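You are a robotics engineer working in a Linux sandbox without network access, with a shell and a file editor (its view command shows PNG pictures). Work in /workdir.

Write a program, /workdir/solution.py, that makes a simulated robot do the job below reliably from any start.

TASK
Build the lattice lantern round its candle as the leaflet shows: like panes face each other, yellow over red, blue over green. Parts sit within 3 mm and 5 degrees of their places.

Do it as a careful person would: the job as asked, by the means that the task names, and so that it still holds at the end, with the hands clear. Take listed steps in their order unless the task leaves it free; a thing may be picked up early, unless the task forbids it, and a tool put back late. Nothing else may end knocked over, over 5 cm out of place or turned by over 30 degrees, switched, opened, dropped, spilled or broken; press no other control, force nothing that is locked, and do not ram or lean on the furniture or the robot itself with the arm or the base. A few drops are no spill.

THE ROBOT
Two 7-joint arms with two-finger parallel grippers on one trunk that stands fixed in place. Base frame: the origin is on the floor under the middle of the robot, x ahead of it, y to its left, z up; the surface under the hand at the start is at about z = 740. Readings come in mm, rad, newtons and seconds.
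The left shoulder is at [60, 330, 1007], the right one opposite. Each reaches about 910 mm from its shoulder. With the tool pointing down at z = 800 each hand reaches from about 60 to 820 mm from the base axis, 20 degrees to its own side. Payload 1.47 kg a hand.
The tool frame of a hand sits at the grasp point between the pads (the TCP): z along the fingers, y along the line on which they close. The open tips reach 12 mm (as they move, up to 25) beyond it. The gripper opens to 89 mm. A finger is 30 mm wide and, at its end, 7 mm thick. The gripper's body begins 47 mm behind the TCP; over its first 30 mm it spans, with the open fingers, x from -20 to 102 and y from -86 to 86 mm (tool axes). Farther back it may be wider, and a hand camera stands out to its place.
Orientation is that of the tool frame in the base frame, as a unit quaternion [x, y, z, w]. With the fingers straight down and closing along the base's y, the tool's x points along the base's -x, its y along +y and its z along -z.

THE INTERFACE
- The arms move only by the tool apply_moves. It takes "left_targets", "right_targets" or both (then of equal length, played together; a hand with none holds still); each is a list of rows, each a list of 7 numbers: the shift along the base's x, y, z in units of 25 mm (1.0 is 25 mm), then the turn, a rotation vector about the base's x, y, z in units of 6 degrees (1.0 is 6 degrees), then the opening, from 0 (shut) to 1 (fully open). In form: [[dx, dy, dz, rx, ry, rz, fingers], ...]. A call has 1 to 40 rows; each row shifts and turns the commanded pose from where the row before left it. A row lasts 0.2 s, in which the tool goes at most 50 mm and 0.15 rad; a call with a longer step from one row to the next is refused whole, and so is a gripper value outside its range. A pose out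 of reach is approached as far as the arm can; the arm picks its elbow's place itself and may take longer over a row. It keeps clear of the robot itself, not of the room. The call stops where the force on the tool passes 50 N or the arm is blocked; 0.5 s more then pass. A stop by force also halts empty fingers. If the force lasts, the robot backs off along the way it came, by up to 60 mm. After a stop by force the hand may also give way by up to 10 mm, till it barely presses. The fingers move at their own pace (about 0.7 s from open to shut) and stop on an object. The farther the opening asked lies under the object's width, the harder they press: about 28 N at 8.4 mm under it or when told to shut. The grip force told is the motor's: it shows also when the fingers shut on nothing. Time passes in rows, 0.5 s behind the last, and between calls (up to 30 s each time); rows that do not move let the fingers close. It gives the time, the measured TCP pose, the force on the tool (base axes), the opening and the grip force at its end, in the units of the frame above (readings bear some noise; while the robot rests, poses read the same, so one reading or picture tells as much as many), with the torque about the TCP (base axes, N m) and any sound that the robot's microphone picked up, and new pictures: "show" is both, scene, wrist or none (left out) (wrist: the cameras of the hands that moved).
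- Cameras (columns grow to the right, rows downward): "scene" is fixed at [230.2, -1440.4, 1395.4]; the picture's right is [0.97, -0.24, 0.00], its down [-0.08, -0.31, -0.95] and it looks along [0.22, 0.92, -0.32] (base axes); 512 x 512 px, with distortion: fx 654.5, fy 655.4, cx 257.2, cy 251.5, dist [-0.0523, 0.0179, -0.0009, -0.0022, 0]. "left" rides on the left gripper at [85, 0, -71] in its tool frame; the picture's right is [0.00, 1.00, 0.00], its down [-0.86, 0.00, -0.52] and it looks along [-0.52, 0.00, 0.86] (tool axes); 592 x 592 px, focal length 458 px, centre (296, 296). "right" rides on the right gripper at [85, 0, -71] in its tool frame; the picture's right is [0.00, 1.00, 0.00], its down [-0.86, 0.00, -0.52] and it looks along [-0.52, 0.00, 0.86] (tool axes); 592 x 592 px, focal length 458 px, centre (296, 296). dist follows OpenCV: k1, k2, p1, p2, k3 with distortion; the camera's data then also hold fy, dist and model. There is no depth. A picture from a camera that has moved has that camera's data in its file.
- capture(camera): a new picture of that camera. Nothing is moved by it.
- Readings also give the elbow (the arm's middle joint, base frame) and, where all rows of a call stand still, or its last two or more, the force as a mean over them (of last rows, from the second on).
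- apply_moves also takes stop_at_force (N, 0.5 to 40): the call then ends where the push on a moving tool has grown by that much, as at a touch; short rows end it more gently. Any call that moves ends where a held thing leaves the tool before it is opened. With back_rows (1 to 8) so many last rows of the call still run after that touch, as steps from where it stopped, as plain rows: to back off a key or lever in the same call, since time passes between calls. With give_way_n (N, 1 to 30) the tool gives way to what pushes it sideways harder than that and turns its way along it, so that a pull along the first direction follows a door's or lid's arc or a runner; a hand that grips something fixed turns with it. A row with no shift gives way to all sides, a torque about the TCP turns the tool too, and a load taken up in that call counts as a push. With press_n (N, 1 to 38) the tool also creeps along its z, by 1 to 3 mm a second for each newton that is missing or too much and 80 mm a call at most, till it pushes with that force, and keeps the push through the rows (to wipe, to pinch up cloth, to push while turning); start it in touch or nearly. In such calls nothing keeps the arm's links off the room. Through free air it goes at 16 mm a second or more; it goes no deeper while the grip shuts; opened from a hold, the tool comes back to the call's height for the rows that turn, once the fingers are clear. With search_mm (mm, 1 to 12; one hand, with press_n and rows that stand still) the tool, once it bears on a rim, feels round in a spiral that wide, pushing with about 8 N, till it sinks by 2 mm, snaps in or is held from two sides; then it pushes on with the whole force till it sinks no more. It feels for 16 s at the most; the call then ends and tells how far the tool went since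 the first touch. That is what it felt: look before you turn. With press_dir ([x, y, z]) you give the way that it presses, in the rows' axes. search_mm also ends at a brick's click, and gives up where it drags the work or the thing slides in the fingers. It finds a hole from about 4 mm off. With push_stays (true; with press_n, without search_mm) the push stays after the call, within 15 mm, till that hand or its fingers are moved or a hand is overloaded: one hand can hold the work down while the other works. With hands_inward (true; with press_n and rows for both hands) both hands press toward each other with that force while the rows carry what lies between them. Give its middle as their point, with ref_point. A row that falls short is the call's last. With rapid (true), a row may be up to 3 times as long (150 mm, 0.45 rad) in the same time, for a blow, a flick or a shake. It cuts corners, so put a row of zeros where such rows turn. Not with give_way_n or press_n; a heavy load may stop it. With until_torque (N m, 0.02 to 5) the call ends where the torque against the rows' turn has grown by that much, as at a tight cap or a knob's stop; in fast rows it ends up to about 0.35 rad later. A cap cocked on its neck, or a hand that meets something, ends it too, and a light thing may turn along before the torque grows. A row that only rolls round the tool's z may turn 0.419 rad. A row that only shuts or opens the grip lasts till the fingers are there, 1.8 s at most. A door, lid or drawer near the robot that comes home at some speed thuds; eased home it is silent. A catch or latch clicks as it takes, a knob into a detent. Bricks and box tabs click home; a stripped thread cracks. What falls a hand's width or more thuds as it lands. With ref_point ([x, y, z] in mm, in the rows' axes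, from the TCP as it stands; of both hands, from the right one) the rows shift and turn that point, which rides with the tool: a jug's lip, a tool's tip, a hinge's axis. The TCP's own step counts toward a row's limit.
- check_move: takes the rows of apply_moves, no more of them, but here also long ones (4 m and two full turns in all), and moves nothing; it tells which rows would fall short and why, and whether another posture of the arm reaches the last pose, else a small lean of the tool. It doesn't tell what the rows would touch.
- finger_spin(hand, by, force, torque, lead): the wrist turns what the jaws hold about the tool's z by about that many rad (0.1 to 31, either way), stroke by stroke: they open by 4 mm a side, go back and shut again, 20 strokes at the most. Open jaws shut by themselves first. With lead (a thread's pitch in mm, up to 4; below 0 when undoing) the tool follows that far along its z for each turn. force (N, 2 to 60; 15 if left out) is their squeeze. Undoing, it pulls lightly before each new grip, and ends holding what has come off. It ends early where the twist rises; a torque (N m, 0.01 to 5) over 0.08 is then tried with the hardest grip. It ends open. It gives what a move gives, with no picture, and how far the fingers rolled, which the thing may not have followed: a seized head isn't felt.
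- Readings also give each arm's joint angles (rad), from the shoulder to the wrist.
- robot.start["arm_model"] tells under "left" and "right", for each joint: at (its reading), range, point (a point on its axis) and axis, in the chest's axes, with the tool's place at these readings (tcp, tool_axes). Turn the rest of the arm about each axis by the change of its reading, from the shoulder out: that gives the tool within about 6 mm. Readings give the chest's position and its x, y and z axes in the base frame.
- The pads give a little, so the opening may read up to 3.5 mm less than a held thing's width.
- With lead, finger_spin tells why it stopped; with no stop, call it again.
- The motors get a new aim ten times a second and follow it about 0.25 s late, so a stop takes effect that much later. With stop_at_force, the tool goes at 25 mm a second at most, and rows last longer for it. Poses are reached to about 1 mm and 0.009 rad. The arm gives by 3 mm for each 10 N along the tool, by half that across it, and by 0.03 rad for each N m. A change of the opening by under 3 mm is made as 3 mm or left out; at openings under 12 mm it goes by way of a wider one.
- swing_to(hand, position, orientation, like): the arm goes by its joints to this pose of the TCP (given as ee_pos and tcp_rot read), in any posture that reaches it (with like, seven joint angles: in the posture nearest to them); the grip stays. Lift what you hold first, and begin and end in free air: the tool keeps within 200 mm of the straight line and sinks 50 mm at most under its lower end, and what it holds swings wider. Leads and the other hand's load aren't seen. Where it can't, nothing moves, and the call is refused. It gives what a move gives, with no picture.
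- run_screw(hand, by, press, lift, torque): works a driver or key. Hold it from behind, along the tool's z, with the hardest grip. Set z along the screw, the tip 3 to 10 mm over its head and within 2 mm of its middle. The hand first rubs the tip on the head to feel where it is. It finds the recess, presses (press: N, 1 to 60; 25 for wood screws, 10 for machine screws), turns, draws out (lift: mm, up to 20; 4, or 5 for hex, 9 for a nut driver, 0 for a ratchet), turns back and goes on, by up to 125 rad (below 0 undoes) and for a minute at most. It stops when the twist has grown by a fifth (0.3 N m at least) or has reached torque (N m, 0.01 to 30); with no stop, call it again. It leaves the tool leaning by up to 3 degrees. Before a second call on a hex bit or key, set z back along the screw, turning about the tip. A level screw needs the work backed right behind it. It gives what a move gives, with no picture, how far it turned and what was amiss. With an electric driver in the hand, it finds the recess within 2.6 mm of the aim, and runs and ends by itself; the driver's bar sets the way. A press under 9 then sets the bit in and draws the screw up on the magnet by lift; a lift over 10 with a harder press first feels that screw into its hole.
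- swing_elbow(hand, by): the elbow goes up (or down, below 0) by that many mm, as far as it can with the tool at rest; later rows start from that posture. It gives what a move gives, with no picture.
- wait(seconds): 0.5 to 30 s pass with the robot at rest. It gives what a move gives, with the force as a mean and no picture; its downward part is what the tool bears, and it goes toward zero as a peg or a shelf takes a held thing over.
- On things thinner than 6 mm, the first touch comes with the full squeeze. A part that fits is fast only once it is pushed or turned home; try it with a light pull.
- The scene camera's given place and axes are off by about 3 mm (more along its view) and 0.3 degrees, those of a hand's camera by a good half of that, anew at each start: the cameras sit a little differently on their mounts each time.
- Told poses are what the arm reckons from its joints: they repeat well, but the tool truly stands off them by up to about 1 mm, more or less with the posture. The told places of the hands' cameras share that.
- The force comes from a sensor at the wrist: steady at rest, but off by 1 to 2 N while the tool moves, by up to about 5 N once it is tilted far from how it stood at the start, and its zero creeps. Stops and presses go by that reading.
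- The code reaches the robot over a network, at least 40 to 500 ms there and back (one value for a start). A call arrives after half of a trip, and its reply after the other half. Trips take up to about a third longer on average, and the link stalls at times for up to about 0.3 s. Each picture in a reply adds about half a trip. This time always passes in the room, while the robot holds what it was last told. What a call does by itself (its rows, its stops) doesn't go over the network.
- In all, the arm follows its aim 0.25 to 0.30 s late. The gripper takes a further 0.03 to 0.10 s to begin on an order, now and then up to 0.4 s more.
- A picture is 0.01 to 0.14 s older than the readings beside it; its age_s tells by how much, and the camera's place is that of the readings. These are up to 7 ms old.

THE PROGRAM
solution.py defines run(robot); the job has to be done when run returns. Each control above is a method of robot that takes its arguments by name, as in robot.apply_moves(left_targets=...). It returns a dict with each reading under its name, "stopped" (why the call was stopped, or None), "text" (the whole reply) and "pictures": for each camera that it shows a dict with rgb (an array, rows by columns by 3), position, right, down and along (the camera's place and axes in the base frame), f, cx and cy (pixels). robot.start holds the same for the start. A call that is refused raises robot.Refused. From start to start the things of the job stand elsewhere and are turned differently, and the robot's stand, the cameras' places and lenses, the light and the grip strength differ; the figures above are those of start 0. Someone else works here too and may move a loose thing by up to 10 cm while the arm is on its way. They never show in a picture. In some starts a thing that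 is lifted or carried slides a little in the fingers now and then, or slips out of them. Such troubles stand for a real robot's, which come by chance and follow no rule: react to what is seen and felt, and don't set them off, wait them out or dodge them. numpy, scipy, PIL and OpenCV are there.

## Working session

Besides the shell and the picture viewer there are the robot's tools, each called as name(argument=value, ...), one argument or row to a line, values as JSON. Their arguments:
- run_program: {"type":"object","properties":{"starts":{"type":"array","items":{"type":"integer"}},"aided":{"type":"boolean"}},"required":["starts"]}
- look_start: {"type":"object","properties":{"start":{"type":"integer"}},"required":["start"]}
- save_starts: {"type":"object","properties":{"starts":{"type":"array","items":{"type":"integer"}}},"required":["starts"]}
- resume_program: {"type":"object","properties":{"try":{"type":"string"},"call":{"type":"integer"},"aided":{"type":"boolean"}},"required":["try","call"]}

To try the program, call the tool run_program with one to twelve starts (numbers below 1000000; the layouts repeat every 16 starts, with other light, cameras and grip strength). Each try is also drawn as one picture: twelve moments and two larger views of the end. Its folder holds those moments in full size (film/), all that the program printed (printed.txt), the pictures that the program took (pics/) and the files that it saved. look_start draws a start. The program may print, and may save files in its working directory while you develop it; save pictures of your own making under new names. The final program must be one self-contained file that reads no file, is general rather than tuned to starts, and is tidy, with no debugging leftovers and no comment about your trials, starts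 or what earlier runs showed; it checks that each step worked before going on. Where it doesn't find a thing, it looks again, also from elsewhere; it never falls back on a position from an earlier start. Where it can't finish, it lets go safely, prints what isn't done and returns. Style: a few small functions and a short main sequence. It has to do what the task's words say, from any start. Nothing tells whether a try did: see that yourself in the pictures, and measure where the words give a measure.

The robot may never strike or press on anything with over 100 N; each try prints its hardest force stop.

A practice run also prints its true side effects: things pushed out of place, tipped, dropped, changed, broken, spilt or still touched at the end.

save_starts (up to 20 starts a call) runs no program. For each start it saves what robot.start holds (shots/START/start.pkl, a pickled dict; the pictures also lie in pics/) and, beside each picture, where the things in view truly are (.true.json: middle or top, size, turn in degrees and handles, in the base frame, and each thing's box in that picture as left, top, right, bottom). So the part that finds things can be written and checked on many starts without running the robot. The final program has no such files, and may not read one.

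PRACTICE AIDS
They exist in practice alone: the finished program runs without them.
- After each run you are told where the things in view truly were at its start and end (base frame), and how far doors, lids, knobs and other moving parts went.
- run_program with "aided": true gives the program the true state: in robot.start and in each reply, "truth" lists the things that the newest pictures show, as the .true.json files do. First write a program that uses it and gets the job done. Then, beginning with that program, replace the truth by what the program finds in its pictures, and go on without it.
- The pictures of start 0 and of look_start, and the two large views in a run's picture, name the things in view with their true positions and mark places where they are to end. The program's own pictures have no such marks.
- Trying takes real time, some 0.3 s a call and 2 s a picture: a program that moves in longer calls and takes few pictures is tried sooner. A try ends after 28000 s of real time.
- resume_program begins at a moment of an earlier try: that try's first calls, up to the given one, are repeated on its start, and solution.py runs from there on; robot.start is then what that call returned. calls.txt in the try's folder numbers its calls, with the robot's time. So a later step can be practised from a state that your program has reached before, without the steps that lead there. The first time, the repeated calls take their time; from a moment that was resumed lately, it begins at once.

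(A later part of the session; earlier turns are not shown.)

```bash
            for back, slide, pitch, rock, spin in itertools.product(backs, slides, pitches, rocks, spins(turns))]


PANE_GRIPS = (grips((0, 0, 5), -Z, Y, 4, 19, (0, 4, 8), pitches=either_way(6), rocks=either_way(4, 7, 10))
              + grips((0, -1, 0), -Y, X, 69, 3, (0,), either_way(12), pitches=(0,)))
GRIPS = {
    BASE: grips((0, 0, 1.5), -Z, Y, 39, 7.5, (0,), pitches=either_way(5, 10), turns=12),
    CANDLE: (grips((0, 0, -8), -Z, Y, 30, 30, (0, 5, 9, 13, 17), turns=1)
             + grips((0, -12, -16), -Y, X, 30, 27, (0, 4, 8), either_way(4, 8))),
    POST: (grips((0, 0, 26), -Z, Y, 20, 42, (0,), pitches=either_way(8, 16, 24), turns=1)
           + grips((0, -8.5, -8), -Y, X, 20, 18.5, (0, 3, 6), either_way(15))),
    RAIL: (grips((0, 0, -5.7), -Z, Y, 12, 12.7, (0, 1, 2.5, 4, 6), either_way(6, 12), either_way(8, 16, 24), turns=1)
           + grips((0, -4.8, 0), -Y, X, 69, 10.8, (0, 1, 2.5), either_way(5, 10))
           + grips((33, -4.8, 0), -Y, Z, 14, 10.8, (0, 1, 2.5), cost=25)),
    FRAME: grips((0, 40.5, -5.5), -Z, Y, 25, 12.5, (0, 1.5, 3), either_way(8), either_way(8)),
    ROOF: grips((0, 0, 28.5), -Z, Y, 20.5, 23.5, (0,), turns=12),
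    **{kind: PANE_GRIPS for kind in PANES},
}


EOF
cat > p6_bench.py <<'EOF'
# ----------------------------------------------------------------- the bench

EASY_REACH = 640.0
# Places of the left hand, and rolls, from which it overlooks its half of the table.
OUTLOOKS = [(430, 470, 70), (650, 470, 85), (690, 320, 180), (650, 130, 290), (430, 130, 300), (440, 330, 335)]


def find_board(parts, slots, span, holder):
    """The room taken by the board in whose slots these parts stand."""
    standing = [part.pose for part in parts if abs(part.pose[2, 2]) > 0.95]
    places, slots = np.reshape([pos(pose) * [1, 1, 0] for pose in standing], (-1, 3)), np.array(slots, float)

    def misses(frame):
        return length(places[:, None] - carry(frame, slots))

    if len(standing) < 2:
        return Boxes()
    frame = max((shift(place) @ turn(Z, wrap(heading(pose[:, 0]), 90)) @ shift(-slot)
                 for place, pose in zip(places, standing) for slot in slots), key=lambda f: (misses(f) < 12).sum())
    seen, slot = np.nonzero(misses(frame) < 12)
    a, b = places[seen] - places[seen].mean(0), slots[slot] - slots[slot].mean(0)
    yaw = heading([(a * b).sum(), np.cross(b, a)[:, 2].sum()])
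    frame = shift(places[seen].mean(0) + TABLE * Z) @ turn(Z, yaw) @ shift(-slots[slot].mean(0))
    return Boxes.around(box(span, 120, (0, 10)), *[box(*holder, (10, 21)) + slot for slot in slots]).at(frame)


class Bench:
    """The two arms and what is known of the things on the table."""

    def __init__(self, robot):
        self.arms = [Arm(robot, "left"), Arm(robot, "right")]
        self.random = np.random.default_rng(0)
        self.table = self.likely = self.base = None
        self.leaflet = self.boards = Boxes()
        self.loose, self.seated = [], []

    def other(self, arm):
        return self.arms[arm is self.arms[0]]

    def nearest_arm(self, pose):
        return min(self.arms, key=lambda arm: arm.distance(pose))

    def lantern(self, but=None):
        """The room taken by the base and the parts on it."""
        if self.base is None or but is self.base:
            return Boxes()
        return self.base.bulk + bulk_of(place for place in self.seated if place is not but).at(self.base.pose)

    def things(self, but=None):
        return self.leaflet + self.lantern(but) + bulk_of(part for part in self.loose if part is not but)

    def blockers(self, but=None):
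        """What may hide a part from a camera."""
        return self.things(but) + self.boards.at(shift(0, 0, -2))

    def obstacles(self, arm, but=None):
        """What a hand has to keep clear of."""
        table = Boxes.around(box((250, 1200), 900, (TABLE - 50, TABLE)))
        return self.things(but) + self.boards + table + self.other(arm).bulk

    def margin(self, point):
        """How far inside the table's edge a point lies."""
        return sample(self.table, (point[None, None, :2] - MAP_CORNER) / CELL).item()

    def aloft(self, arm, pose):
        """The pose above this one at which the hand, with what it holds, passes over everything."""
        top = TABLE + (208 if any(place.kind is ROOF for place in self.seated) else 155)
        other = self.other(arm)
        if other.hold:
            top = max(top, other.pose[2, 3] + max(60, 110 * other.pose[2, 0]))
        points = carry(arm.hold.pose, arm.hold.kind.shape.corners) if arm.hold else 25 * Z[None]
        raised = lifted(pose, max(0, top + 28 - carry(pose, points)[:, 2].min()))
        return arm.leant(raised, carry(raised, points).mean(0) * [1, 1, 0] + (top + 28) * Z)

    def rise(self, arm):
        pose = self.aloft(arm, arm.pose)
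        if pose[2, 3] > arm.pose[2, 3] + 5:
            arm.move(pose)

    def travel(self, arm, pose):
        """Brings the hand over a pose, with the other one out of its way."""
        if not self.other(arm).hold:
            self.park(self.other(arm))
        self.rise(arm)
        arm.swing(self.aloft(arm, pose))

    def park(self, arm):
        place = arm.shoulder + [300, 70 * arm.sign, 70]
        if length(pos(arm.pose) - place) > 20:
            self.rise(arm)
            arm.swing(arm.down_at(place, 250))

    def look(self, arm):
        arm.move(arm.pose)
        picture = arm.robot.capture(camera=arm.side)["pictures"][arm.side]
        return View(picture, arm, arm.bulk + self.other(arm).bulk)

    def look_round(self, arm, point, rolls=(90, 270), back=0.0, higher=0.0):
        """Pictures of a point from several sides."""
        if not arm.hold:
            arm.set_fingers(WIDE_OPEN)
        views = []
        for roll in sorted(rolls, reverse=bool(arm.roll(arm.pose) > 180)):
            pose = arm.down_at(point, roll) @ shift(back, 0, 0)
            pose[2, 3] = max(TABLE + 208, point[2] + 120) + higher
            self.travel(arm, arm.leant(pose, point))
            views.append(self.look(arm))
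        return views

    def survey(self, scatter=0.0):
        """Pictures of the whole table, from places that are scattered by so much."""
        views = []
        for arm in self.arms:
            self.rise(arm)
            arm.set_fingers(WIDE_OPEN)
            for x, y, roll in OUTLOOKS + scatter * self.random.uniform(-1, 1, (len(OUTLOOKS), 3)):
                self.travel(arm, arm.down_at(np.array([x, y * arm.sign, TABLE + 310]), np.clip(roll, 25, 335)))
                views.append(self.look(arm))
            if arm.table_tint is None:
                arm.table_tint = table_tint(views[-len(OUTLOOKS):])
        return views

    def find_base(self, views, blockers):
        found = find(views, BASE, 1, blockers, self.likely, TABLE)
        if not found:
            raise Setback("the base is not to be seen")
        before = self.base or found[0]
        self.base = Part(BASE, min((found[0].pose @ likeness for likeness in BASE.likenesses),
                                   key=lambda pose: difference(pose, before.pose)[1]))

    def find_parts(self, views):
        """Finds the base and the parts that are not yet on it."""
        self.find_base(views, self.leaflet)
        self.loose = []
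        wanted = [place.kind for step in STEPS for place in step if place not in self.seated]
        for kind in (FRAME, ROOF, POST, CANDLE, BLUE, YELLOW, GREEN, RED, RAIL):
            if kind in wanted:
                self.loose += find(views, kind, wanted.count(kind), self.things(), self.likely)

    def doubt(self, part):
        """Makes the place of a part that a close look did not bear out less likely in later searches."""
        spot = np.ones_like(self.likely)
        cv2.circle(spot, np.int32((pos(part.pose)[:2] - MAP_CORNER) / CELL).tolist(), 8, 0.6, -1)
        self.likely *= spot


def table_tint(views):
    """The tints of the table, as those of most of what is bright in front of the robot."""
    points = np.mgrid[450:720:8, -450:450:8, TABLE:TABLE + 1].reshape(3, -1).T
    found = np.vstack([sample(tints(view.rgb), view.project(points)[None])[0][view.shows(points, view.hands)]
                       for view in views])
    return np.median(found[found[:, 2] > np.percentile(found[:, 2], 90) - 0.5], 0)


def calibrate(bench, arm):
    """Measures how the camera and the pads truly sit on the wrist, by looking at the base from all sides."""
    middle = pos(bench.base.pose)
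    views = bench.look_round(arm, middle, (40, 220)) + bench.look_round(arm, middle, (130, 310), higher=80)
    bench.find_base(views, bench.leaflet)
    base, mount, blockers = bench.base.pose, arm.told_mount, bench.things(but=bench.base)
    sights = [(view, BASE.shape, BASE.colour, blockers + view.hands,
               lambda x, tool=view.tool: inv(tool @ mount @ nudge(x[:6])) @ base @ nudge(x[6:])) for view in views]
    fingertips = fingertips_shape()
    sights += [(view, fingertips, "black", Boxes(), lambda x: inv(mount @ nudge(x[:6])) @ shift(x[12:]))
               for view in views]
    x = align(sights, [1.5, 1.5, 3, 0.17, 0.17, 0.17, 5, 5, 5, 2, 2, 3, 0.8, 1.2, 0.4], (14, 10, 6, 3, 2, 2))
    arm.mount, arm.pad_offset, bench.base.pose = mount @ nudge(x[:6]), shift(x[12:]), base @ nudge(x[6:])
    if min(agreement([view], BASE, bench.base.pose, blockers) for view in views) < SURE:
        raise Setback("the pictures of the base do not agree")


def take_stock(bench):
    """Finds the table, the leaflet, the parts and their boards, and calibrates the cameras."""
    views = bench.survey(scatter=0 if bench.table is None else 40)
    bench.table, bench.leaflet = find_table(views), find_leaflet(views)
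    bench.likely = ramp(bench.table, -50, 40)
    bench.find_parts(views)
    for arm in reversed(bench.arms):
        calibrate(bench, arm)
    bench.find_parts(views)
    if len(bench.loose) < sum(map(len, STEPS)):
        bench.find_parts(views + bench.survey(scatter=50))
    posts, panes = ([part for part in bench.loose if part.kind in kinds] for kinds in ([POST], PANES))
    bench.boards = (find_board(posts, [(0, y, 0) for y in (-84, -28, 28, 84)], (-257, 33), (12, 12))
                    + find_board(panes, [(x, y, 0) for x in (-60, -20, 20, 60) for y in (-55, 55)], (-207, 83), (9, 45)))


EOF
cat > p7_job.py <<'EOF'
# ---------------------------------------------------------------- picking up

def inspect(bench, arm, part):
    """Measures a part from close by. One that the other hand holds may have slid in it."""
    views, blockers = bench.look_round(arm, pos(part.pose)), bench.blockers(but=part)
    giver = bench.other(arm)
    slides = itertools.product((0, 7), (0, 6, 12)) if giver.hold else [(0, 0)]
    starts = [shift(out * giver.pose[:3, 2] - down * Z) @ part.pose for out, down in slides]
    pose, score = measure(views, part.kind, starts, blockers)
    if score < SURE + 0.1 or abs(pose[2, 2]) < 0.98:
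        views += bench.look_round(arm, pos(part.pose), (30, 180))
        pose, score = measure(views, part.kind, starts + [pose], blockers)
    if score < SURE:
        bench.doubt(part)
        raise Setback(f"the {part.kind.name} is not where it was seen")
    if part.kind is CANDLE and abs(pose[2, 2]) < 0.7:
        pose = max((pose, pose @ turn(Y, 180)), key=lambda end: wick_contrast(views, end, blockers))
    part.pose = pose


def has_room(tool, grip, margin, obstacles):
    """Whether a hand can come down to a pose, and open and shut there."""
    hand = hand_bulk(grip.width, grip.opening, margin)
    return all(hand.at(lifted(tool, height)).gap(obstacles) > 0.3 for height in (0, 35, 90))


def entry(place):
    """How far above its place a part first meets what guides it."""
    if place.kind in (RAIL, *PANES):
        return 124 - carry(place.pose, place.kind.shape.corners)[:, 2].min()
    return 13


def seating(bench, arm, grip, place):
    """The best of the like poses in which a part can be set in its place with this grip, if there is one."""
    options, obstacles = [], bench.things()
    for likeness in place.kind.likenesses:
        tool = bench.base.pose @ place.pose @ likeness @ grip.tool
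        above = lifted(tool, entry(place) + 5)
        if likeness[2, 2] > 0 and arm.reaches(above) and has_room(tool, grip, 1, obstacles):
            options.append((abs(arm.roll(tool) - 180) - 4 * min(arm.spare_reach(above), 40), place.pose @ likeness))
    return min(options, key=lambda option: option[0])[1] if options else None


def choose_grip(bench, arm, part, place):
    """The best grip for which there is room, and the like pose of the part that it refers to."""
    options, obstacles = [], bench.obstacles(arm, but=part)
    for likeness, grip in itertools.product(part.kind.likenesses, GRIPS[part.kind]):
        pose = part.pose @ likeness
        tool = pose @ grip.rock @ grip.tool
        if tool[2, 2] < -0.8 and arm.reaches(lifted(tool, grip.depth + 12)):
            cost = grip.cost + angle(tool[:3, 2], -Z) / 2 + abs(arm.roll(tool) - 180) / 30
            options += [(cost, 4, grip, pose, tool), (cost + 10, 1, grip, pose, tool)]
    for _, margin, grip, pose, tool in sorted(options, key=lambda option: option[0]):
        if has_room(tool, grip, margin, obstacles):
            if place is None or grip.sideways or seating(bench, arm, grip, place) is not None:
                return grip, pose
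    return None


def grasp(bench, arm, part, grip, pose):
    """Shuts the hand on a part, after a last look from just above it."""
    reach = grip.rock @ grip.tool
    arm.set_fingers(grip.opening)
    bench.travel(arm, pose @ reach)
    arm.move(arm.leant(lifted(pose @ reach, grip.depth + 22), pos(pose)), step=15)
    views, blockers = [bench.look(arm)], bench.blockers(but=part)
    seen = fit(views, part.kind, pose, shift(pos(pose)), [1.5, 1.5, 0.1, 0.05, 0.05, 0.5], blockers, (7, 4, 2))
    if difference(seen, pose)[0] > 4 or agreement(views, part.kind, seen, blockers) < SEEN:
        raise Setback(f"the {part.kind.name} has moved")
    tool = seen @ reach
    arm.move(lifted(tool, grip.depth + 6), step=8)
    if arm.feel(tool, force=6):
        if arm.pose[2, 3] > tool[2, 3] + 0.4 * grip.depth:
            raise Setback(f"the fingers met something on their way to the {part.kind.name}")
        arm.move(lifted(arm.pose, 1))
    arm.set_fingers(0)
    arm.hold = Hold(part.kind, grip, inv(arm.pose) @ seen @ grip.rock, seen @ grip.rock)
    if not arm.holding():
        raise Setback(f"the fingers did not shut on the {part.kind.name}")
    bench.loose = [other for other in bench.loose if other is not part]


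def lift(bench, arm):
    """Draws what the hand holds straight out of its holder, and raises it."""
    arm.move(lifted(arm.pose, 25), step=6)
    bench.rise(arm)
    check_hold(arm)


def check_hold(arm):
    if not arm.holding():
        raise Setback(f"the {arm.hold.kind.name} has slipped out of the fingers")


def offering(bench, giver):
    """A level pose over the table in which a hand holds its part upright, and the posture for it."""
    level = turn(X, 90 * giver.sign) @ turn(Z, 90 * giver.sign)
    roll = max((-180, -90, 0, 90), key=lambda roll: (level @ turn(Z, -roll * giver.sign) @ giver.hold.pose)[2, 2])
    hand, things = hand_bulk(0, WIDE_OPEN), bench.things()
    options = []
    for x, y, height in itertools.product(range(420, 601, 30), range(0, 181, 30), range(190, 311, 20)):
        pose = shift(x, y * giver.sign, TABLE + height) @ level @ turn(Z, -roll * giver.sign)
        if bench.other(giver).distance(pose) < EASY_REACH:
            aside = length((pos(pose) - pos(bench.base.pose))[:2])
            options.append((height - min(bench.margin(pos(pose)), 120) - min(aside, 110), pose))
    for _, pose in sorted(options, key=lambda option: option[0]):
        if min(hand.at(pose @ shift(0, 0, -back)).gap(things) for back in (0, 70)) > 15:
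            return pose, [0.17, 0.21, 0.02, 2.28, 1.72, 1.45, 0.64 + np.radians(roll)]
    raise Setback("there is no room to pass the part from hand to hand")


def pass_over(bench, giver, place):
    """Turns a part upright that was taken lying, and has the other hand take it from above."""
    taker = bench.other(giver)
    pose, posture = offering(bench, giver)
    high = TABLE + 330 - pose[2, 3]
    giver.move(giver.leant(lifted(giver.pose, 70), pos(giver.pose)))
    giver.swing(lifted(pose, high), posture)
    giver.move(pose)
    check_hold(giver)
    part = Part(place.kind, giver.pose @ giver.hold.pose)
    inspect(bench, taker, part)
    choice = choose_grip(bench, taker, part, place)
    if not choice or choice[0].sideways:
        raise Setback(f"the other hand cannot take the {place.kind.name}")
    grasp(bench, taker, part, *choice)
    taker.hold.origin = None
    giver.release()
    giver.move(giver.pose @ shift(0, 0, -70), step=12)
    giver.move(lifted(giver.pose @ shift(0, 0, -90), high))
    bench.park(giver)
    return taker


def fetch(bench, place):
    """Takes up a part for this place, and returns the arm that holds it upright."""
    parts = [part for part in bench.loose if part.kind is place.kind]
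    if not parts:
        raise Setback(f"no {place.kind.name} is to be seen")
    for part in sorted(parts, key=lambda part: bench.nearest_arm(part.pose).distance(part.pose)):
        arm = bench.nearest_arm(part.pose)
        inspect(bench, arm, part)
        choice = choose_grip(bench, arm, part, place)
        if choice:
            grasp(bench, arm, part, *choice)
            lift(bench, arm)
            return pass_over(bench, arm, place) if arm.hold.grip.sideways else arm
    make_room(bench, parts[0])
    raise Setback(f"there was no room to take the {place.kind.name}")


# -------------------------------------------------------------- setting down

def free_spots(bench, part):
    """Poses on the bare table, near both arms, that leave room round a part; the nearest first."""
    flat = levelled(part.pose)
    flat[:3, 3] = 0
    corners, others = carry(flat, part.kind.shape.corners), bench.things(but=part) + bench.boards
    spots = [shift(x, y, TABLE - corners[:, 2].min()) @ flat for x in range(380, 660, 10) for y in range(-200, 201, 10)]
    for spot in sorted(spots, key=lambda spot: length(pos(spot) - pos(part.pose))):
        if (max(arm.distance(spot) for arm in bench.arms) < EASY_REACH - 5
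                and bench.margin(pos(spot)) > length(corners).max()
                and Part(part.kind, spot).bulk.gap(others) > 22):
            yield spot


def put_down(bench, arm, pose):
    """Lowers the held part onto a pose under it, and lets go."""
    tool = pose @ inv(arm.hold.pose)
    arm.move(lifted(tool, min(40, arm.pose[2, 3] - tool[2, 3])), step=15)
    arm.feel(lifted(tool, -4), force=12)
    arm.release()
    arm.move(lifted(arm.pose, 40), step=10)
    bench.rise(arm)


def put_away(bench, arm):
    """Puts the held part back where it came from, or else on a free spot."""
    spot = arm.hold.origin
    if spot is None:
        spot = next(free_spots(bench, Part(arm.hold.kind, arm.pose @ arm.hold.pose)), None)
    if spot is None:
        raise Setback("there is no free spot on the table")
    bench.travel(arm, spot @ inv(arm.hold.pose))
    put_down(bench, arm, spot)


def make_room(bench, hemmed_in):
    """Sets a part that cannot be taken as it should on a free spot, or else its nearest neighbour."""
    for part in sorted(bench.loose, key=lambda part: part.bulk.gap(hemmed_in.bulk))[:3]:
        arm = bench.nearest_arm(part.pose)
        if part.kind not in (POST, *PANES) and choose_grip(bench, arm, part, None):
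            inspect(bench, arm, part)
            choice = choose_grip(bench, arm, part, None)
            if choice:
                grasp(bench, arm, part, *choice)
                lift(bench, arm)
                arm.hold.origin = None
                put_away(bench, arm)
                return


def bring_base_near(bench):
    """Carries the base by its ring to where both arms reach all of it, unless it stands there."""
    base = bench.base
    if max(arm.distance(base.pose) for arm in bench.arms) < EASY_REACH + 5 and angle(base.pose[:3, 2], Z) < 2:
        return
    arm, others = bench.nearest_arm(base.pose), bench.things(but=base)
    inspect(bench, arm, base)
    choice = choose_grip(bench, arm, base, None)
    spot = next((spot for spot in free_spots(bench, base)
                 if all(base.bulk.at(shift(share * (pos(spot) - pos(base.pose)) + 12 * Z)).gap(others) > 0
                        for share in (0.2, 0.4, 0.6, 0.8))), None)
    if not choice or spot is None:
        raise Setback("the base cannot be brought nearer")
    grasp(bench, arm, base, choice[0], choice[1])
    spot = spot @ inv(base.pose) @ choice[1]
    arm.move(lifted(arm.pose, 20), step=5)
    arm.feel(lifted(spot @ inv(arm.hold.pose), arm.hold.origin[2, 3] + 20 - spot[2, 3]))
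    base.pose = arm.pose @ arm.hold.pose
    base.pose[2, 3] = spot[2, 3]
    put_down(bench, arm, base.pose)
    inspect(bench, arm, base)
    if difference(base.pose, spot)[0] > 8:
        raise Setback("the base did not get to its spot")


# ------------------------------------------------------------------ building

def sight_held(bench, arm, view):
    """Measures how the part sits in the fingers, for it may have slid down in them."""
    hold, blockers = arm.hold, bench.things()
    tool = view.tool @ arm.pad_offset
    frame = shift(carry(tool, 15 * Z)) @ turn(Z, heading(tool[:, 1]) - 90)
    leeway = [0.5, 0.3, 5, 1.5 if hold.kind is FRAME else 0.3, 1, 3 if hold.kind is ROOF else 0.3]
    results = []
    for slide in (0, 4, 8, 12, 16, -4):
        pose = fit([view], hold.kind, lifted(tool @ hold.pose, -slide), frame, leeway, blockers, (5, 3, 2))
        results.append((agreement([view], hold.kind, pose, blockers) - 0.001 * abs(slide), inv(tool) @ pose))
    hold.pose = max(results, key=lambda result: result[0])[1]


def sight_lantern(bench, views, hiding=Boxes()):
    """Measures where the lantern stands, and tells whether that is still where it stood."""
    before = bench.base.pose
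    wooden = [(place.kind, before @ place.pose, bench.blockers(but=place) + hiding)
              for place in bench.seated if place.kind in (POST, FRAME)]
    on_base = bench.blockers(but=bench.base) + bulk_of(bench.seated).at(before) + hiding
    wooden.append((BASE, before, on_base))
    sights = [sight for kind, pose, blockers in wooden for sight in sights_of(views, kind, pose, before, blockers)]
    change = about(before, nudge(align(sights, [2, 2, 0.5, 0.15, 0.15, 1], (8, 5, 3, 2))))
    scores = [agreement(views, kind, change @ pose, blockers) for kind, pose, blockers in wooden]
    if max(scores) < SURE + 0.05 or difference(change @ before, before)[0] > 5:
        return False
    bench.base.pose = change @ before
    return True


def sight(bench, arm):
    """Looks at the held part and the lantern. A lantern that has moved is found again, and False returned."""
    view = bench.look(arm)
    check_hold(arm)
    sight_held(bench, arm, view)
    held = arm.hold.kind.shape.bulk.at(arm.pad_offset @ arm.hold.pose)
    if sight_lantern(bench, [view], held.at(view.tool)):
        return True
    views = bench.look_round(arm, pos(bench.base.pose), (60, 180, 300), back=20, higher=80)
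    for view in views:
        view.hands += held.at(view.tool)
    bench.find_base(views, bench.things(but=bench.base))
    return False


def lower_into(bench, arm, place, offset):
    """Lowers the held part into its place, and tells whether it went home."""
    goal = seating(bench, arm, arm.hold.grip, place)
    if goal is None:
        raise Setback(f"the place of the {place.kind.name} is out of reach")

    def tool(height):
        return shift(*offset, height) @ bench.base.pose @ goal @ inv(arm.hold.pose)

    bench.travel(arm, tool(0) @ shift(-25, 0, 0))
    if not sight(bench, arm):
        return False
    arm.move(bench.aloft(arm, tool(0)))
    arm.move(tool(entry(place) + 16), step=15)
    if not sight(bench, arm):
        return False
    arm.move(tool(entry(place) + 10), step=5)
    touched = arm.feel(tool(-5), force=10)
    check_hold(arm)
    if touched and arm.pose[2, 3] > tool(2.5)[2, 3]:
        sight_held(bench, arm, bench.look(arm))
    if arm.pose[2, 3] < tool(2.5)[2, 3]:
        return True
    arm.move(tool(entry(place) + 10), step=6)
    return False


def install(bench, place):
    """Fetches a part and sets it in its place."""
    arm = fetch(bench, place)
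    for offset in [(0, 0), (0, 0), (1.5, 0), (-1.5, 0), (0, 1.5), (0, -1.5)]:
        if lower_into(bench, arm, place, offset):
            depth = arm.hold.grip.depth
            arm.release()
            bench.seated.append(place)
            arm.move(lifted(arm.pose, max(depth + 5, entry(place))), step=12)
            return
    raise Setback(f"the {place.kind.name} does not go into its place")


def check_step(bench, step):
    """Looks at the lantern from all sides. A part that is not in its place counts as loose again."""
    arm = min(bench.arms, key=lambda arm: difference(arm.pose, bench.base.pose)[0])
    views = bench.look_round(arm, carry(bench.base.pose, step[0].pose[2, 3] * Z), (45, 135, 225, 315), back=35)
    if not sight_lantern(bench, views):
        raise Setback("the lantern has moved")
    for place in step:
        goal = bench.base.pose @ place.pose
        pose, score = measure(views, place.kind, [goal], bench.blockers(but=place))
        if score < SEEN or length(pos(pose) - pos(goal)) > 3:
            bench.seated.remove(place)
            raise Setback(f"the {place.kind.name} is not in its place")


def do_step(bench, step):
    for place in step:
        if place not in bench.seated:
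            if not bench.seated:
                bring_base_near(bench)
            install(bench, place)
    check_step(bench, step)


def free_hands(bench):
    """Puts down whatever is held, and takes both hands out of the way."""
    for arm in sorted(bench.arms, key=lambda arm: arm.holding()):
        with suppress(Setback):
            if arm.holding():
                put_away(bench, arm)
        with suppress(Setback):
            if arm.hold:
                arm.release()
            bench.park(arm)


def persist(bench, action, *arguments, tries=8):
    """Does an action; after a setback it frees the hands, looks for the parts anew and tries again."""
    for attempt in range(tries):
        try:
            if attempt and action is not take_stock:
                bench.find_parts(bench.survey(scatter=min(20 * attempt, 60)))
            return action(bench, *arguments)
        except Setback as setback:
            print(f"Setback: {setback}.")
            free_hands(bench)
    raise Setback("too many setbacks")


def run(robot):
    bench = Bench(robot)
    try:
        persist(bench, take_stock)
        for step in STEPS:
            persist(bench, do_step, step)
        print("The lantern is built.")
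    except Setback:
        missing = [place.kind.name for step in STEPS for place in step if place not in bench.seated]
        print("Not done: " + (", ".join(missing) or "the last check of the lantern") + ".")
    free_hands(bench)
EOF
sed -i 's/^SEEN = 0.25/SEEN, SURE = 0.25, 0.4/' p4_find.py; sed -i 's/^import itertools/import itertools\nfrom contextlib import suppress/' p1_shapes.py
cat > rec.py <<'EOF'


# ======== development recorder
import pickle as _pk, builtins as _bi, traceback as _tb, time as _tm
np.set_printoptions(suppress=True,precision=1,linewidth=200)
_F=open('out.txt','w');_V=[];_C=[];_S={'clock':0,'truth':None,'n':0,'depth':0}
def _log(*a): _bi.print('%4d %5.0f'%(_S['n'],_S['clock']),*a,file=_F,flush=True)
def print(*a): _log('PRINT',*a);_bi.print(*[str(x)[:130] for x in a])
def _p(T): return '%s y%.1f t%.1f'%(pos(T),heading(T[:,0]),angle(T[:3,2],Z))
def _err(kind,T):
    c=[t for t in _S['truth'] or [] if kind.name in t['name']]
    if not c: return ''
    t=min(c,key=lambda t:length(np.array(t['centre'])-pos(T)));d=pos(T)-t['centre']-9.5*Z*(kind is BASE)
    return 'ERR %s %.0f tilt%d'%(d,wrap(heading(T[:,0])-t['yaw'],90),t['tilt']) if length(d)<30 else ''
def _enc(a):
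    if isinstance(a,View): return ('V',a.idx,_enc(a.hands))
    if isinstance(a,Boxes): return ('B',np.float32(a.middles),np.float32(a.axes),np.float32(a.halves))
    if isinstance(a,Kind): return ('K',a.name)
    if isinstance(a,Part): return ('P',a.kind.name,a.pose.copy())
    if isinstance(a,list): return [_enc(b) for b in a]
    return a
def _state(b): return dict(base=_enc(b.base),loose=_enc(b.loose),seated=_enc(b.seated),leaflet=_enc(b.leaflet),boards=_enc(b.boards))
def _rec(name,*a): _C.append((name,_S['n'],_enc(list(a)),_state(_S['bench']),_S['truth']));return len(_C)-1
class _Robot:
    def __init__(s,r): s.r=r;s.start=r.start;s.Refused=r.Refused
    def __getattr__(s,n):
        def f(**k):
            try: d=getattr(s.r,n)(**k)
            except s.r.Refused as e: _log('REFUSED',n,{a:np.round(b,2).tolist() for a,b in k.items() if a in('position','orientation','like')},str(e)[:200]);raise
            _S['n']+=1;_S['clock']=d.get('clock',_S['clock']);_S['truth']=d.get('truth') or _S['truth']
            if n!='capture':
                h=k.get('hand') or ('left' if 'left_targets' in k else 'right')
                ex=[l[:170] for l in d['text'].split('\n') if not l.startswith(('left_','right_','chest','clock')) and l.strip() and 'as much as was asked' not in l]
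                if ex or d['stopped']: _log('  !',n[:5],h[0],np.array(d[h+'_ee_pos']),'F',np.array(d[h+'_contact_force']),'op',d[h+'_opening'],ex)
                if n=='swing_to':
                    dq=np.abs(np.array(d[h+'_joint angles'])-k['like']).max();e=np.array(d[h+'_ee_pos'])-k['position']
                    if dq>.7 or length(e)>2 or _S['n']<12: _log('  swing',h[0],np.array(k['position']),e,np.round(d[h+'_joint angles'],2).tolist(),np.round(k['like'],2).tolist())
            return d
        return f
def _wrap(name,after,cls=None):
    o=getattr(cls,name) if cls else globals()[name]
    def f(*a,**k):
        _S[name]=_S.get(name,0)+1;pre=_PRE[name](*a) if name in _PRE else None
        try: r=o(*a,**k)
        finally: _S[name]-=1
        after(r,*a) if pre is None else after(r,pre,*a)
        return r
    setattr(cls,name,f) if cls else globals().__setitem__(name,f)
_PRE={'sight_held':lambda b,a,v:(a.hold.pose.copy(),_rec('held',v,a.hold.kind,a.hold.pose.copy(),a.pad_offset)),'sight_lantern':lambda b,v,h=Boxes():(b.base.pose.copy(),_rec('lantern',v,h),_S.__setitem__('ag',[])),
      'install':lambda b,p:_log('=====',p.kind.name,pos(p.pose)),'__init__':lambda b,r:_S.__setitem__('bench',b),'check_step':lambda b,s:_log('===== check'),'find_parts':lambda b,v:(_rec('parts',v),)}
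_wrap('__init__',lambda *a:0,Bench);_wrap('install',lambda *a:0);_wrap('check_step',lambda *a:0)
def _a(v,b,arm): v.idx=len(_V);_V.append(dict(side=arm.side,tool=v.tool,focal=v.focal,centre=v.centre,n=_S['n'],aim=arm.aim))
_wrap('look',_a,Bench)
def _a(r,views,kind,starts,bl):
    if not _S.get('find'): _log(' measure #%d'%_rec('measure',views,kind,starts,bl,r[0]),kind.name,_p(r[0]),'d%.1f s%.2f'%(difference(r[0],starts[0])[0],r[1]),_err(kind,r[0]))
_wrap('measure',_a)
def _a(r,views,kind,pose,bl):
    _S.setdefault('ag',[]).append(round(float(r),2))
    if _S.get('grasp'): _log(' last look #%d'%_rec('last',views,kind,pose,bl),_p(pose),'s%.2f'%r,_err(kind,pose))
_wrap('agreement',_a)
_wrap('wick_contrast',lambda r,*a:_log(' wick %.0f'%r))
_wrap('grasp',lambda r,b,a,p,g,T:_log(' grasped',a.side,'op',a.opening,'cost %.0f depth %.1f side %d lean %.0f roll %.0f'%(g.cost,g.depth,g.sideways,angle(a.pose[:3,2],-Z),a.roll(a.pose))))
_wrap('choose_grip',lambda r,*a:r or _log(' NO GRIP'))
_wrap('offering',lambda r,*a:_log(' offer',pos(r[0]),r[1][6]))
def _a(r,pre,b,a,v):
    T=v.tool@a.pad_offset;_log(' held #%d'%pre[1],pos(a.hold.pose)-pos(pre[0]),rotvec(a.hold.pose@inv(pre[0])),'s%.2f'%max(_S['ag'][-6:]),_err(a.hold.kind,T@a.hold.pose))
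_wrap('sight_held',_a)
_wrap('sight_lantern',lambda r,pre,b,*a:_log(' lantern #%d'%pre[1],r,pos(b.base.pose)-pos(pre[0]),rotvec(b.base.pose@inv(pre[0])),_S['ag'],_err(BASE,b.base.pose)))
def _a(r,arm,pose,force=0):
    if arm.hold or r: _log(' feel',r,'above goal %.1f'%(arm.pose[2,3]-pose[2,3]-5*bool(_S.get('lower_into'))))
_wrap('feel',_a,Arm);_wrap('lower_into',lambda r,*a:r or _log(' NOT HOME'))
_wrap('calibrate',lambda r,b,a:_log('calib',a.side,pos(inv(a.told_mount)@a.mount),rotvec(inv(a.told_mount)@a.mount).round(2).tolist(),'pad',pos(a.pad_offset),_p(b.base.pose),_S['ag'][-4:],_err(BASE,b.base.pose)))
_wrap('find_parts',lambda r,pre,b,v:_log('parts #%d'%pre[0],len(b.loose),'base',_p(b.base.pose),' '.join('%s(%.0f,%.0f,%.0f|%.0f)'%(p.kind.name[:3],*pos(p.pose),angle(p.pose[:3,2],Z)) for p in b.loose)),Bench)
_run=run
def run(robot):
    t=_tm.process_time()
    try: _run(_Robot(robot))
    except Exception: _log(_tb.format_exc());_bi.print(_tb.format_exc()[-600:])
    finally:
        _log('cpu',_tm.process_time()-t)
        _pk.dump(dict(views=_V,calls=_C,cams={a.side:(a.told_mount,a.mount,a.table_tint,a.pad_offset) for a in _S['bench'].arms}),open('rec.pkl','wb'))
EOF
cat > build.sh <<'EOF'
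#!/bin/bash
# build.sh [clean|extra files]
cd /workdir/dev; cat p[1-7]_*.py > core.py
if [ "$1" = clean ]; then cp core.py ../solution.py; else cat core.py "$@" rec.py > ../solution.py; fi
python3 -c "import time;t=time.time();import core;print('ok',round(time.time()-t,1))"; wc -l ../solution.py
EOF
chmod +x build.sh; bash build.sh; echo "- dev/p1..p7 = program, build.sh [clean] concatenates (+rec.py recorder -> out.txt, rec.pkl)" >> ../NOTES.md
python3 -c "
import pickle;print(list(pickle.load(open('../shots/0/start.pkl','rb'))))
from core import *
for s in(1,-1):
  print((turn(X,90*s)@turn(Z,90*s)).round()[:3,:3].T)"
```

```text
ok 0.6
1476 ../solution.py
['stopped', 'text', 'clock', 'left_ee_pos', 'left_tcp_rot', 'left_contact_force', 'left_torque', 'left_opening', 'left_grasp_force', 'left_joint angles', 'left_elbow', 'right_ee_pos', 'right_tcp_rot', 'right_contact_force', 'right_torque', 'right_opening', 'right_grasp_force', 'right_joint angles', 'right_elbow', 'chest position', 'chest axes', 'pictures', 'arm_model']
[[ 0.  0.  1.]
 [-1.  0.  0.]
 [ 0. -1.  0.]]
[[ 0. -0.  1.]
 [ 1.  0. -0.]
 [ 0.  1.  0.]]
```

run_program(
  starts=[13,0],
  aided=true,
)

```text
start 13: the program ran to its end; ended at 1538 s after 1000 calls; force stops 0; side effects: none; picture: runs/011_start13/film.png
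truly, at the start (base frame, mm): lantern base middle [468.0, -24.0, 758.0], turned 34.0 degrees; grooved post middle [617.0, 347.0, 818.0], turned -87.0 degrees; grooved post middle [621.0, 291.0, 818.0], turned -87.0 degrees; grooved post middle [624.0, 236.0, 818.0], turned -87.0 degrees; grooved post middle [627.0, 180.0, 818.0], turned -87.0 degrees; red pane middle [566.0, -340.0, 774.0], turned -89.0 degrees; yellow pane middle [564.0, -230.0, 774.0], turned -89.0 degrees; cross rail middle [391.0, 171.0, 757.0], turned -72.0 degrees; green pane middle [644.0, -229.0, 774.0], turned -89.0 degrees; blue pane middle [606.0, -340.0, 774.0], turned -89.0 degrees; cross rail middle [465.0, 154.0, 757.0], turned 147.0 degrees; red pane middle [604.0, -230.0, 774.0], turned -89.0 degrees; yellow pane middle [646.0, -339.0, 774.0], turned -89.0 degrees; cross rail middle [383.0, 323.0, 757.0], turned -77.0 degrees; green pane middle [526.0, -341.0, 774.0], turned -89.0 degrees; blue pane middle [524.0, -231.0, 774.0], turned -89.0 degrees
truly, at the end (base frame, mm): lantern base middle [468.0, -24.0, 758.0], turned 34.0 degrees; grooved post middle [479.0, 31.0, 823.0], turned -55.0 degrees; grooved post middle [413.0, -14.0, 823.0], turned -145.0 degrees; grooved post middle [458.0, -80.0, 823.0], turned -146.0 degrees; grooved post middle [524.0, -35.0, 823.0], turned -145.0 degrees; red pane middle [446.0, 8.0, 792.0], turned 34.0 degrees; yellow pane middle [563.0, -230.0, 774.0], turned -89.0 degrees; cross rail middle [492.0, -57.0, 823.0], turned 34.0 degrees; green pane middle [501.0, -2.0, 792.0], turned -56.0 degrees; blue pane middle [605.0, -340.0, 774.0], turned -89.0 degrees; cross rail middle [436.0, -47.0, 823.0], turned 124.0 degrees; red pane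 middle [491.0, -58.0, 792.0], turned -145.0 degrees; yellow pane middle [645.0, -339.0, 774.0], turned -89.0 degrees; cross rail middle [447.0, 8.0, 823.0], turned 34.0 degrees; green pane middle [435.0, -47.0, 792.0], turned 124.0 degrees; blue pane middle [523.0, -231.0, 774.0], turned -89.0 degrees
Setback: the post is not where it was seen.
Setback: the rail has moved.
Setback: the base is not to be seen.
Setback: the left arm cannot get there (it found no way there; nothing moved).
Setback: the base is not to be seen.
Setback: the rail is not in its place.
Setback: no rail is to be seen.
Setback: the rail is not where it was seen.
Setback: the rail is not where it was seen.
Not done: rail, blue pane, blue pane, yellow pane, yellow pane, top frame, roof.

start 0: the program ran to its end; ended at 1424 s after 1053 calls; force stops 0; side effects: none; picture: runs/011_start0/film.png
truly, at the start (base frame, mm): lantern base middle [554.0, 32.0, 758.0], turned 178.0 degrees; grooved post middle [719.0, 405.0, 818.0], turned -87.0 degrees; grooved post middle [722.0, 349.0, 818.0], turned -87.0 degrees; grooved post middle [725.0, 293.0, 818.0], turned -87.0 degrees; grooved post middle [729.0, 237.0, 818.0], turned -87.0 degrees; red pane middle [655.0, -268.0, 774.0], turned -87.0 degrees; yellow pane middle [650.0, -158.0, 774.0], turned -87.0 degrees; cross rail middle [706.0, 185.0, 746.0], turned -166.0 degrees; green pane middle [730.0, -154.0, 774.0], turned -87.0 degrees; blue pane middle [695.0, -266.0, 774.0], turned -87.0 degrees; cross rail middle [522.0, 339.0, 757.0], turned -26.0 degrees; red pane middle [690.0, -156.0, 774.0], turned -87.0 degrees; yellow pane middle [735.0, -264.0, 774.0], turned -87.0 degrees; cross rail middle [604.0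, 264.0, 757.0], turned -164.0 degrees; green pane middle [615.0, -269.0, 774.0], turned -87.0 degrees; blue pane middle [610.0, -159.0, 774.0], turned -87.0 degrees
truly, at the end (base frame, mm): lantern base middle [554.0, 32.0, 758.0], turned 178.0 degrees; grooved post middle [515.0, 74.0, 823.0], turned -92.0 degrees; grooved post middle [513.0, -7.0, 823.0], turned -92.0 degrees; grooved post middle [593.0, -9.0, 824.0], turned -92.0 degrees; cross rail middle [553.0, -8.0, 823.0], turned -2.0 degrees; red pane middle [553.0, -8.0, 792.0], turned 178.0 degrees; yellow pane middle [553.0, -8.0, 854.0], turned 178.0 degrees; cross rail middle [515.0, 33.0, 823.0], turned 88.0 degrees; green pane middle [515.0, 33.0, 792.0], turned -92.0 degrees; blue pane middle [515.0, 33.0, 854.0], turned -92.0 degrees; top frame middle [555.0, 31.0, 886.0], turned 178.0 degrees; brass roof middle [556.0, 32.0, 915.0], turned -92.0 degrees; teal cloth middle [529.0, -575.0, 758.0], its own corners [[511.0, -569.0, 741.0], [466.0, -505.0, 755.0], [518.0, -473.0, 749.0], [606.0, -656.0, 741.0]], 30% lying open; post board middle [612.0, 315.0, 751.0], turned -87.0 degrees
Setback: the left arm cannot get there (it found no way there; nothing moved).
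The lantern is built.
```

```bash
cd /workdir; cut -c1-190 runs/011_start0/out.txt | sed 's/  */ /g' | head -48; echo ...; grep -A40 'top frame \[' runs/011_start0/out.txt | sed 's/  */ /g'| cut -c1-150 | grep -v '!' | tail -28
```

```text
 1 5 swing r [ 359.9 -400. 1076.9] [ 0.2 0.3 -0.1] [-0.23, -0.58, 0.0, 2.25, 0.0, 1.47, 1.22] [-0.23, -0.58, 0.0, 2.25, 0.0, 1.47, 1.22]
 2 7 swing l [ 430. 470. 1050.] [-0.3 0.3 0.1] [-0.34, -0.28, -0.02, 2.09, -0.0, 1.33, -1.92] [-0.36, -0.28, 0.0, 2.09, 0.0, 1.33, -1.92]
 3 8 ! apply l [ 430.2 470.2 1049.9] F [ 0. -0.1 -0.2] op 88.8 ["left joints allow a turn about the tool's z of: [1.222, -5.934]"]
 5 10 swing l [ 650. 470. 1050.] [ 0. -0.3 0.1] [-0.25, 0.49, 0.02, 1.14, -0.01, 1.51, -1.66] [-0.23, 0.49, 0.0, 1.15, 0.0, 1.51, -1.66]
 6 11 ! apply l [ 649.8 469.9 1049.9] F [0. 0. 0.] op 88.8 ["left joints allow a turn about the tool's z of: [1.396, -4.887]"]
 8 14 swing l [ 690. 320. 1050.] [-0.1 -0.3 0. ] [0.04, 0.62, -0.04, 0.94, 0.02, 1.59, -0.01] [0.02, 0.62, 0.0, 0.94, 0.0, 1.58, 0.0]
 9 14 ! apply l [ 689.8 319.9 1050.1] F [ 0.1 0.1 -0.1] op 88.8 ["left joints allow a turn about the tool's z of: [3.142, -3.142]"]
 11 17 swing l [ 650. 130. 1050.] [0.1 0.1 0.1] [0.34, 0.57, -0.02, 1.01, 0.0, 1.56, 1.92] [0.33, 0.58, 0.0, 1.01, 0.0, 1.56, 1.92]
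 12 18 ! apply l [ 650.1 130.1 1050.1] F [0.2 0.2 0. ] op 88.8 ["left joints allow a turn about the tool's z of: [5.236, -1.222]"]
 15 21 ! apply l [ 429.8 129.6 1050. ] F [0.2 0. 0.1] op 88.8 ["left joints allow a turn about the tool's z of: [5.236, -1.047]"]
 18 24 ! apply l [ 440.2 330.5 1049.6] F [0.1 0. 0. ] op 88.8 ["left joints allow a turn about the tool's z of: [6.283, -0.349]"]
 22 31 ! apply r [ 430.4 -470. 1050. ] F [ 0. 0. -0.1] op 88.8 ["right joints allow a turn about the tool's z of: [5.934, -1.222]"]
 25 34 ! apply r [ 649.8 -469.8 1049.9] F [0. 0. 0.2] op 88.8 ["right joints allow a turn about the tool's z of: [4.887, -1.396]"]
 28 38 ! apply r [ 690.1 -319.7 1049.4] F [ 0.2 -0.2 0.1] op 88.8 ["right joints allow a turn about the tool's z of: [3.142, -3.142]"]
 31 42 ! apply r [ 650.4 -129.9 1049.9] F [-0.3 -0.1 0.3] op 88.8 ["right joints allow a turn about the tool's z of: [1.222, -5.236]"]
 34 45 ! apply r [ 429.7 -129.6 1049.7] F [0. 0.2 0.3] op 88.8 ["right joints allow a turn about the tool's z of: [1.047, -5.236]"]
 37 47 ! apply r [ 440. -330.6 1050.1] F [-0.1 0.1 0. ] op 88.8 ["right joints allow a turn about the tool's z of: [0.349, -6.283]"]
 38 47 measure #1 base [555.4 31.8 769.3] y-1.9 t0.0 d1.5 s0.66 ERR [ 1.4 -0.2 1.8] 0 tilt0
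 38 47 measure #2 base [ 499.2 -225.2 771.9] y-0.2 t4.7 d9.5 s0.33 
 38 47 measure #3 base [556.3 59.4 769.5] y-1.9 t0.0 d2.8 s0.35 ERR [ 2.3 27.4 2. ] 0 tilt0
 38 47 measure #4 top frame [ 488. -235.5 758.5] y0.2 t0.0 d5.6 s0.72 
 38 47 measure #5 top frame [ 488. -155.1 758. ] y-0.2 t0.0 d5.1 s0.19 
 38 47 measure #6 top frame [ 567.8 -235.9 755.8] y-1.2 t5.3 d3.3 s0.30 
 38 47 measure #7 roof [624.4 370.7 760.5] y3.6 t0.0 d4.3 s0.59 
 38 47 measure #8 roof [625.6 345.1 759.4] y6.3 t8.1 d3.1 s0.32 
 38 47 measure #9 roof [645.2 360.2 755.1] y73.3 t8.9 d5.0 s0.27 
 38 47 measure #10 post [718.8 405.5 818.5] y3.5 t0.0 d3.3 s0.68 ERR [-0.2 0.5 0.5] 1 tilt0
 38 47 measure #11 post [722.1 349.1 818.7] y2.4 t0.0 d3.9 s0.63 ERR [0.1 0.1 0.7] -1 tilt0
 38 47 measure #12 post [730.3 293.8 820.5] y10.0 t0.0 d5.1 s0.48 ERR [5.3 0.8 2.5] 7 tilt0
 38 47 measure #13 post [729.5 238.1 821. ] y93.3 t0.0 d5.5 s0.67 ERR [0.5 1.1 3. ] 0 tilt0
 38 47 measure #14 post [535. 564.2 816. ] y36.6 t0.0 d2.4 s0.12 
 38 47 measure #15 post [696.3 351.6 816.2] y87.8 t3.1 d10.3 s0.29 ERR [-25.7 2.6 -1.8] -5 tilt0
 38 47 measure #16 post [614.7 263.8 758.6] y107.5 t89.8 d5.3 s0.25 
 38 47 measure #17 post [573.3 250.3 757.2] y106.9 t86.9 d9.5 s0.36 
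 38 47 measure #18 post [525.1 331.2 760.4] y62.4 t87.9 d4.5 s0.26 
 38 47 measure #19 post [491.7 347.4 759.5] y62.8 t88.1 d10.7 s0.30 
 38 47 measure #20 post [471. 200.8 758. ] y152.6 t88.7 d3.2 s0.22 
 38 47 measure #21 post [453.9 169. 752.1] y148.8 t87.2 d7.1 s0.28 
 38 47 measure #22 candle [ 481.6 -684.9 769.2] y-0.0 t3.7 d2.3 s0.20 
 38 47 measure #23 candle [ 726. -603.1 768.8] y-0.0 t3.0 d1.2 s0.37 
 38 47 measure #24 candle [ 726. -486.2 771.2] y-0.2 t6.0 d3.2 s0.40 
 38 47 measure #25 candle [431.3 265.7 756.2] y92.3 t93.2 d5.9 s0.77 
 38 47 measure #26 candle [ 479.2 -701.6 762. ] y64.9 t86.9 d2.0 s0.27 
 38 47 measure #27 candle [ 596.3 -706.7 769.1] y90.7 t90.0 d10.0 s0.40 
 38 47 measure #28 blue pane [ 611.5 -159.4 776.5] y92.5 t0.0 d5.6 s0.59 ERR [ 1.5 -0.4 2.5] -0 tilt0
 38 47 measure #29 blue pane [ 696.9 -267.1 778.4] y95.6 t5.5 d7.6 s0.65 ERR [ 1.9 -1.1 4.4] 3 tilt0
 38 47 measure #30 blue pane [ 610. -135.7 776.4] y88.8 t4.5 d6.6 s0.40 ERR [-0. 23.3 2.4] -4 tilt0
 38 47 measure #31 blue pane [ 609.6 -186.6 778.3] y91.5 t6.0 d8.6 s0.48 ERR [ -0.4 -27.6 4.3] -2 tilt0
...
 700 983 measure #267 rail [509.7 100.6 941.3] y0.2 t6.4 d2.4 s0.65 ERR [-0.3 -1.4 0.3] 0 tilt8
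--
 967 1307 ===== top frame [ 0. 0. 119.5]
 973 1315 measure #347 top frame [ 490.6 -238.3 756.9] y0.9 t0.0 d0.3 s0.84 
 978 1322 last look #348 [ 489.9 -237.9 756.9] y-179.1 t0.0 s0.72 
 981 1326 grasped right op 24.8 cost 0 depth 12.5 side 0 lean 0 roll 186
 986 1334 held #349 [ 1. -0.1 -0.9] [-0.1 -0.2 0. ] s0.67 
 986 1334 lantern #350 True [ 0.5 -0.2 0.1] [0. 0.1 0.1] [0.47, 0.49, 0.0, 0.39, 0.6] ERR [ 0.5 -1.4 1.3] 0 tilt0
 990 1338 held #351 [ 0.1 -0. -0.1] [-0.1 0. -0. ] s0.58 
 990 1338 lantern #352 True [-0. -0. -0.2] [-0. 0. 0.2] [0.47, 0.51, 0.0, 0.45, 0.49] ERR [ 0.5 -1.4 1.1] 0 tilt0
 992 1342 feel False above goal -5.0
 994 1344 ===== check
1008 1360 lantern #353 True [-0.4 -0.3 -1.7] [ 0.2 0. -0.2] [0.44, 0.33, 0.52, 0.45, 0.73, 0.57] ERR [ 0. -1.7 -0.6] 0 tilt0
1008 1360 measure #354 top frame [554.5 29.9 886.2] y-1.8 t0.0 d0.2 s0.74 
1008 1360 ===== roof [ 0. 0. 126.5]
1016 1375 measure #355 roof [624.2 370.7 759. ] y3.3 t0.0 d1.4 s0.75 
1021 1381 last look #356 [624.3 370.9 759. ] y3.2 t0.0 s0.58 
1024 1386 grasped left op 22.0 cost 0 depth 23.5 side 0 lean 0 roll 179
1029 1393 held #357 [-0.6 -0.1 -1.3] [ 0.1 -0.5 0. ] s0.55 
1029 1393 lantern #358 True [ 0.5 1.2 -0.3] [-0. 0.1 -0.1] [0.15, 0.0, 0.0, 0.0, 0.66, 0.6] ERR [ 0.6 -0.5 -0.9] 0 tilt0
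1033 1396 held #359 [-0. -0. 0.1] [-0.1 0. 0.1] s0.51 
1033 1396 lantern #360 True [0.1 0.9 0.1] [ 0. -0. -0.4] [0.47, 0.0, 0.0, 0.45, 0.56, 0.48] ERR [ 0.6 0.3 -0.8] -0 tilt0
1035 1400 feel False above goal -5.0
1037 1402 ===== check
1051 1418 lantern #361 True [ 0. -0.1 0.7] [ 0.2 -0. 0.2] [0.44, 0.41, 0.48, 0.44, 0.71, 0.58] ERR [ 0.7 0.2 -0.1] -0 tilt0
1051 1418 measure #362 roof [556.2 32. 894.4] y-1.9 t0.0 d1.3 s0.57 
1051 1418 PRINT The lantern is built.
1052 1424 cpu 49.937380256
```

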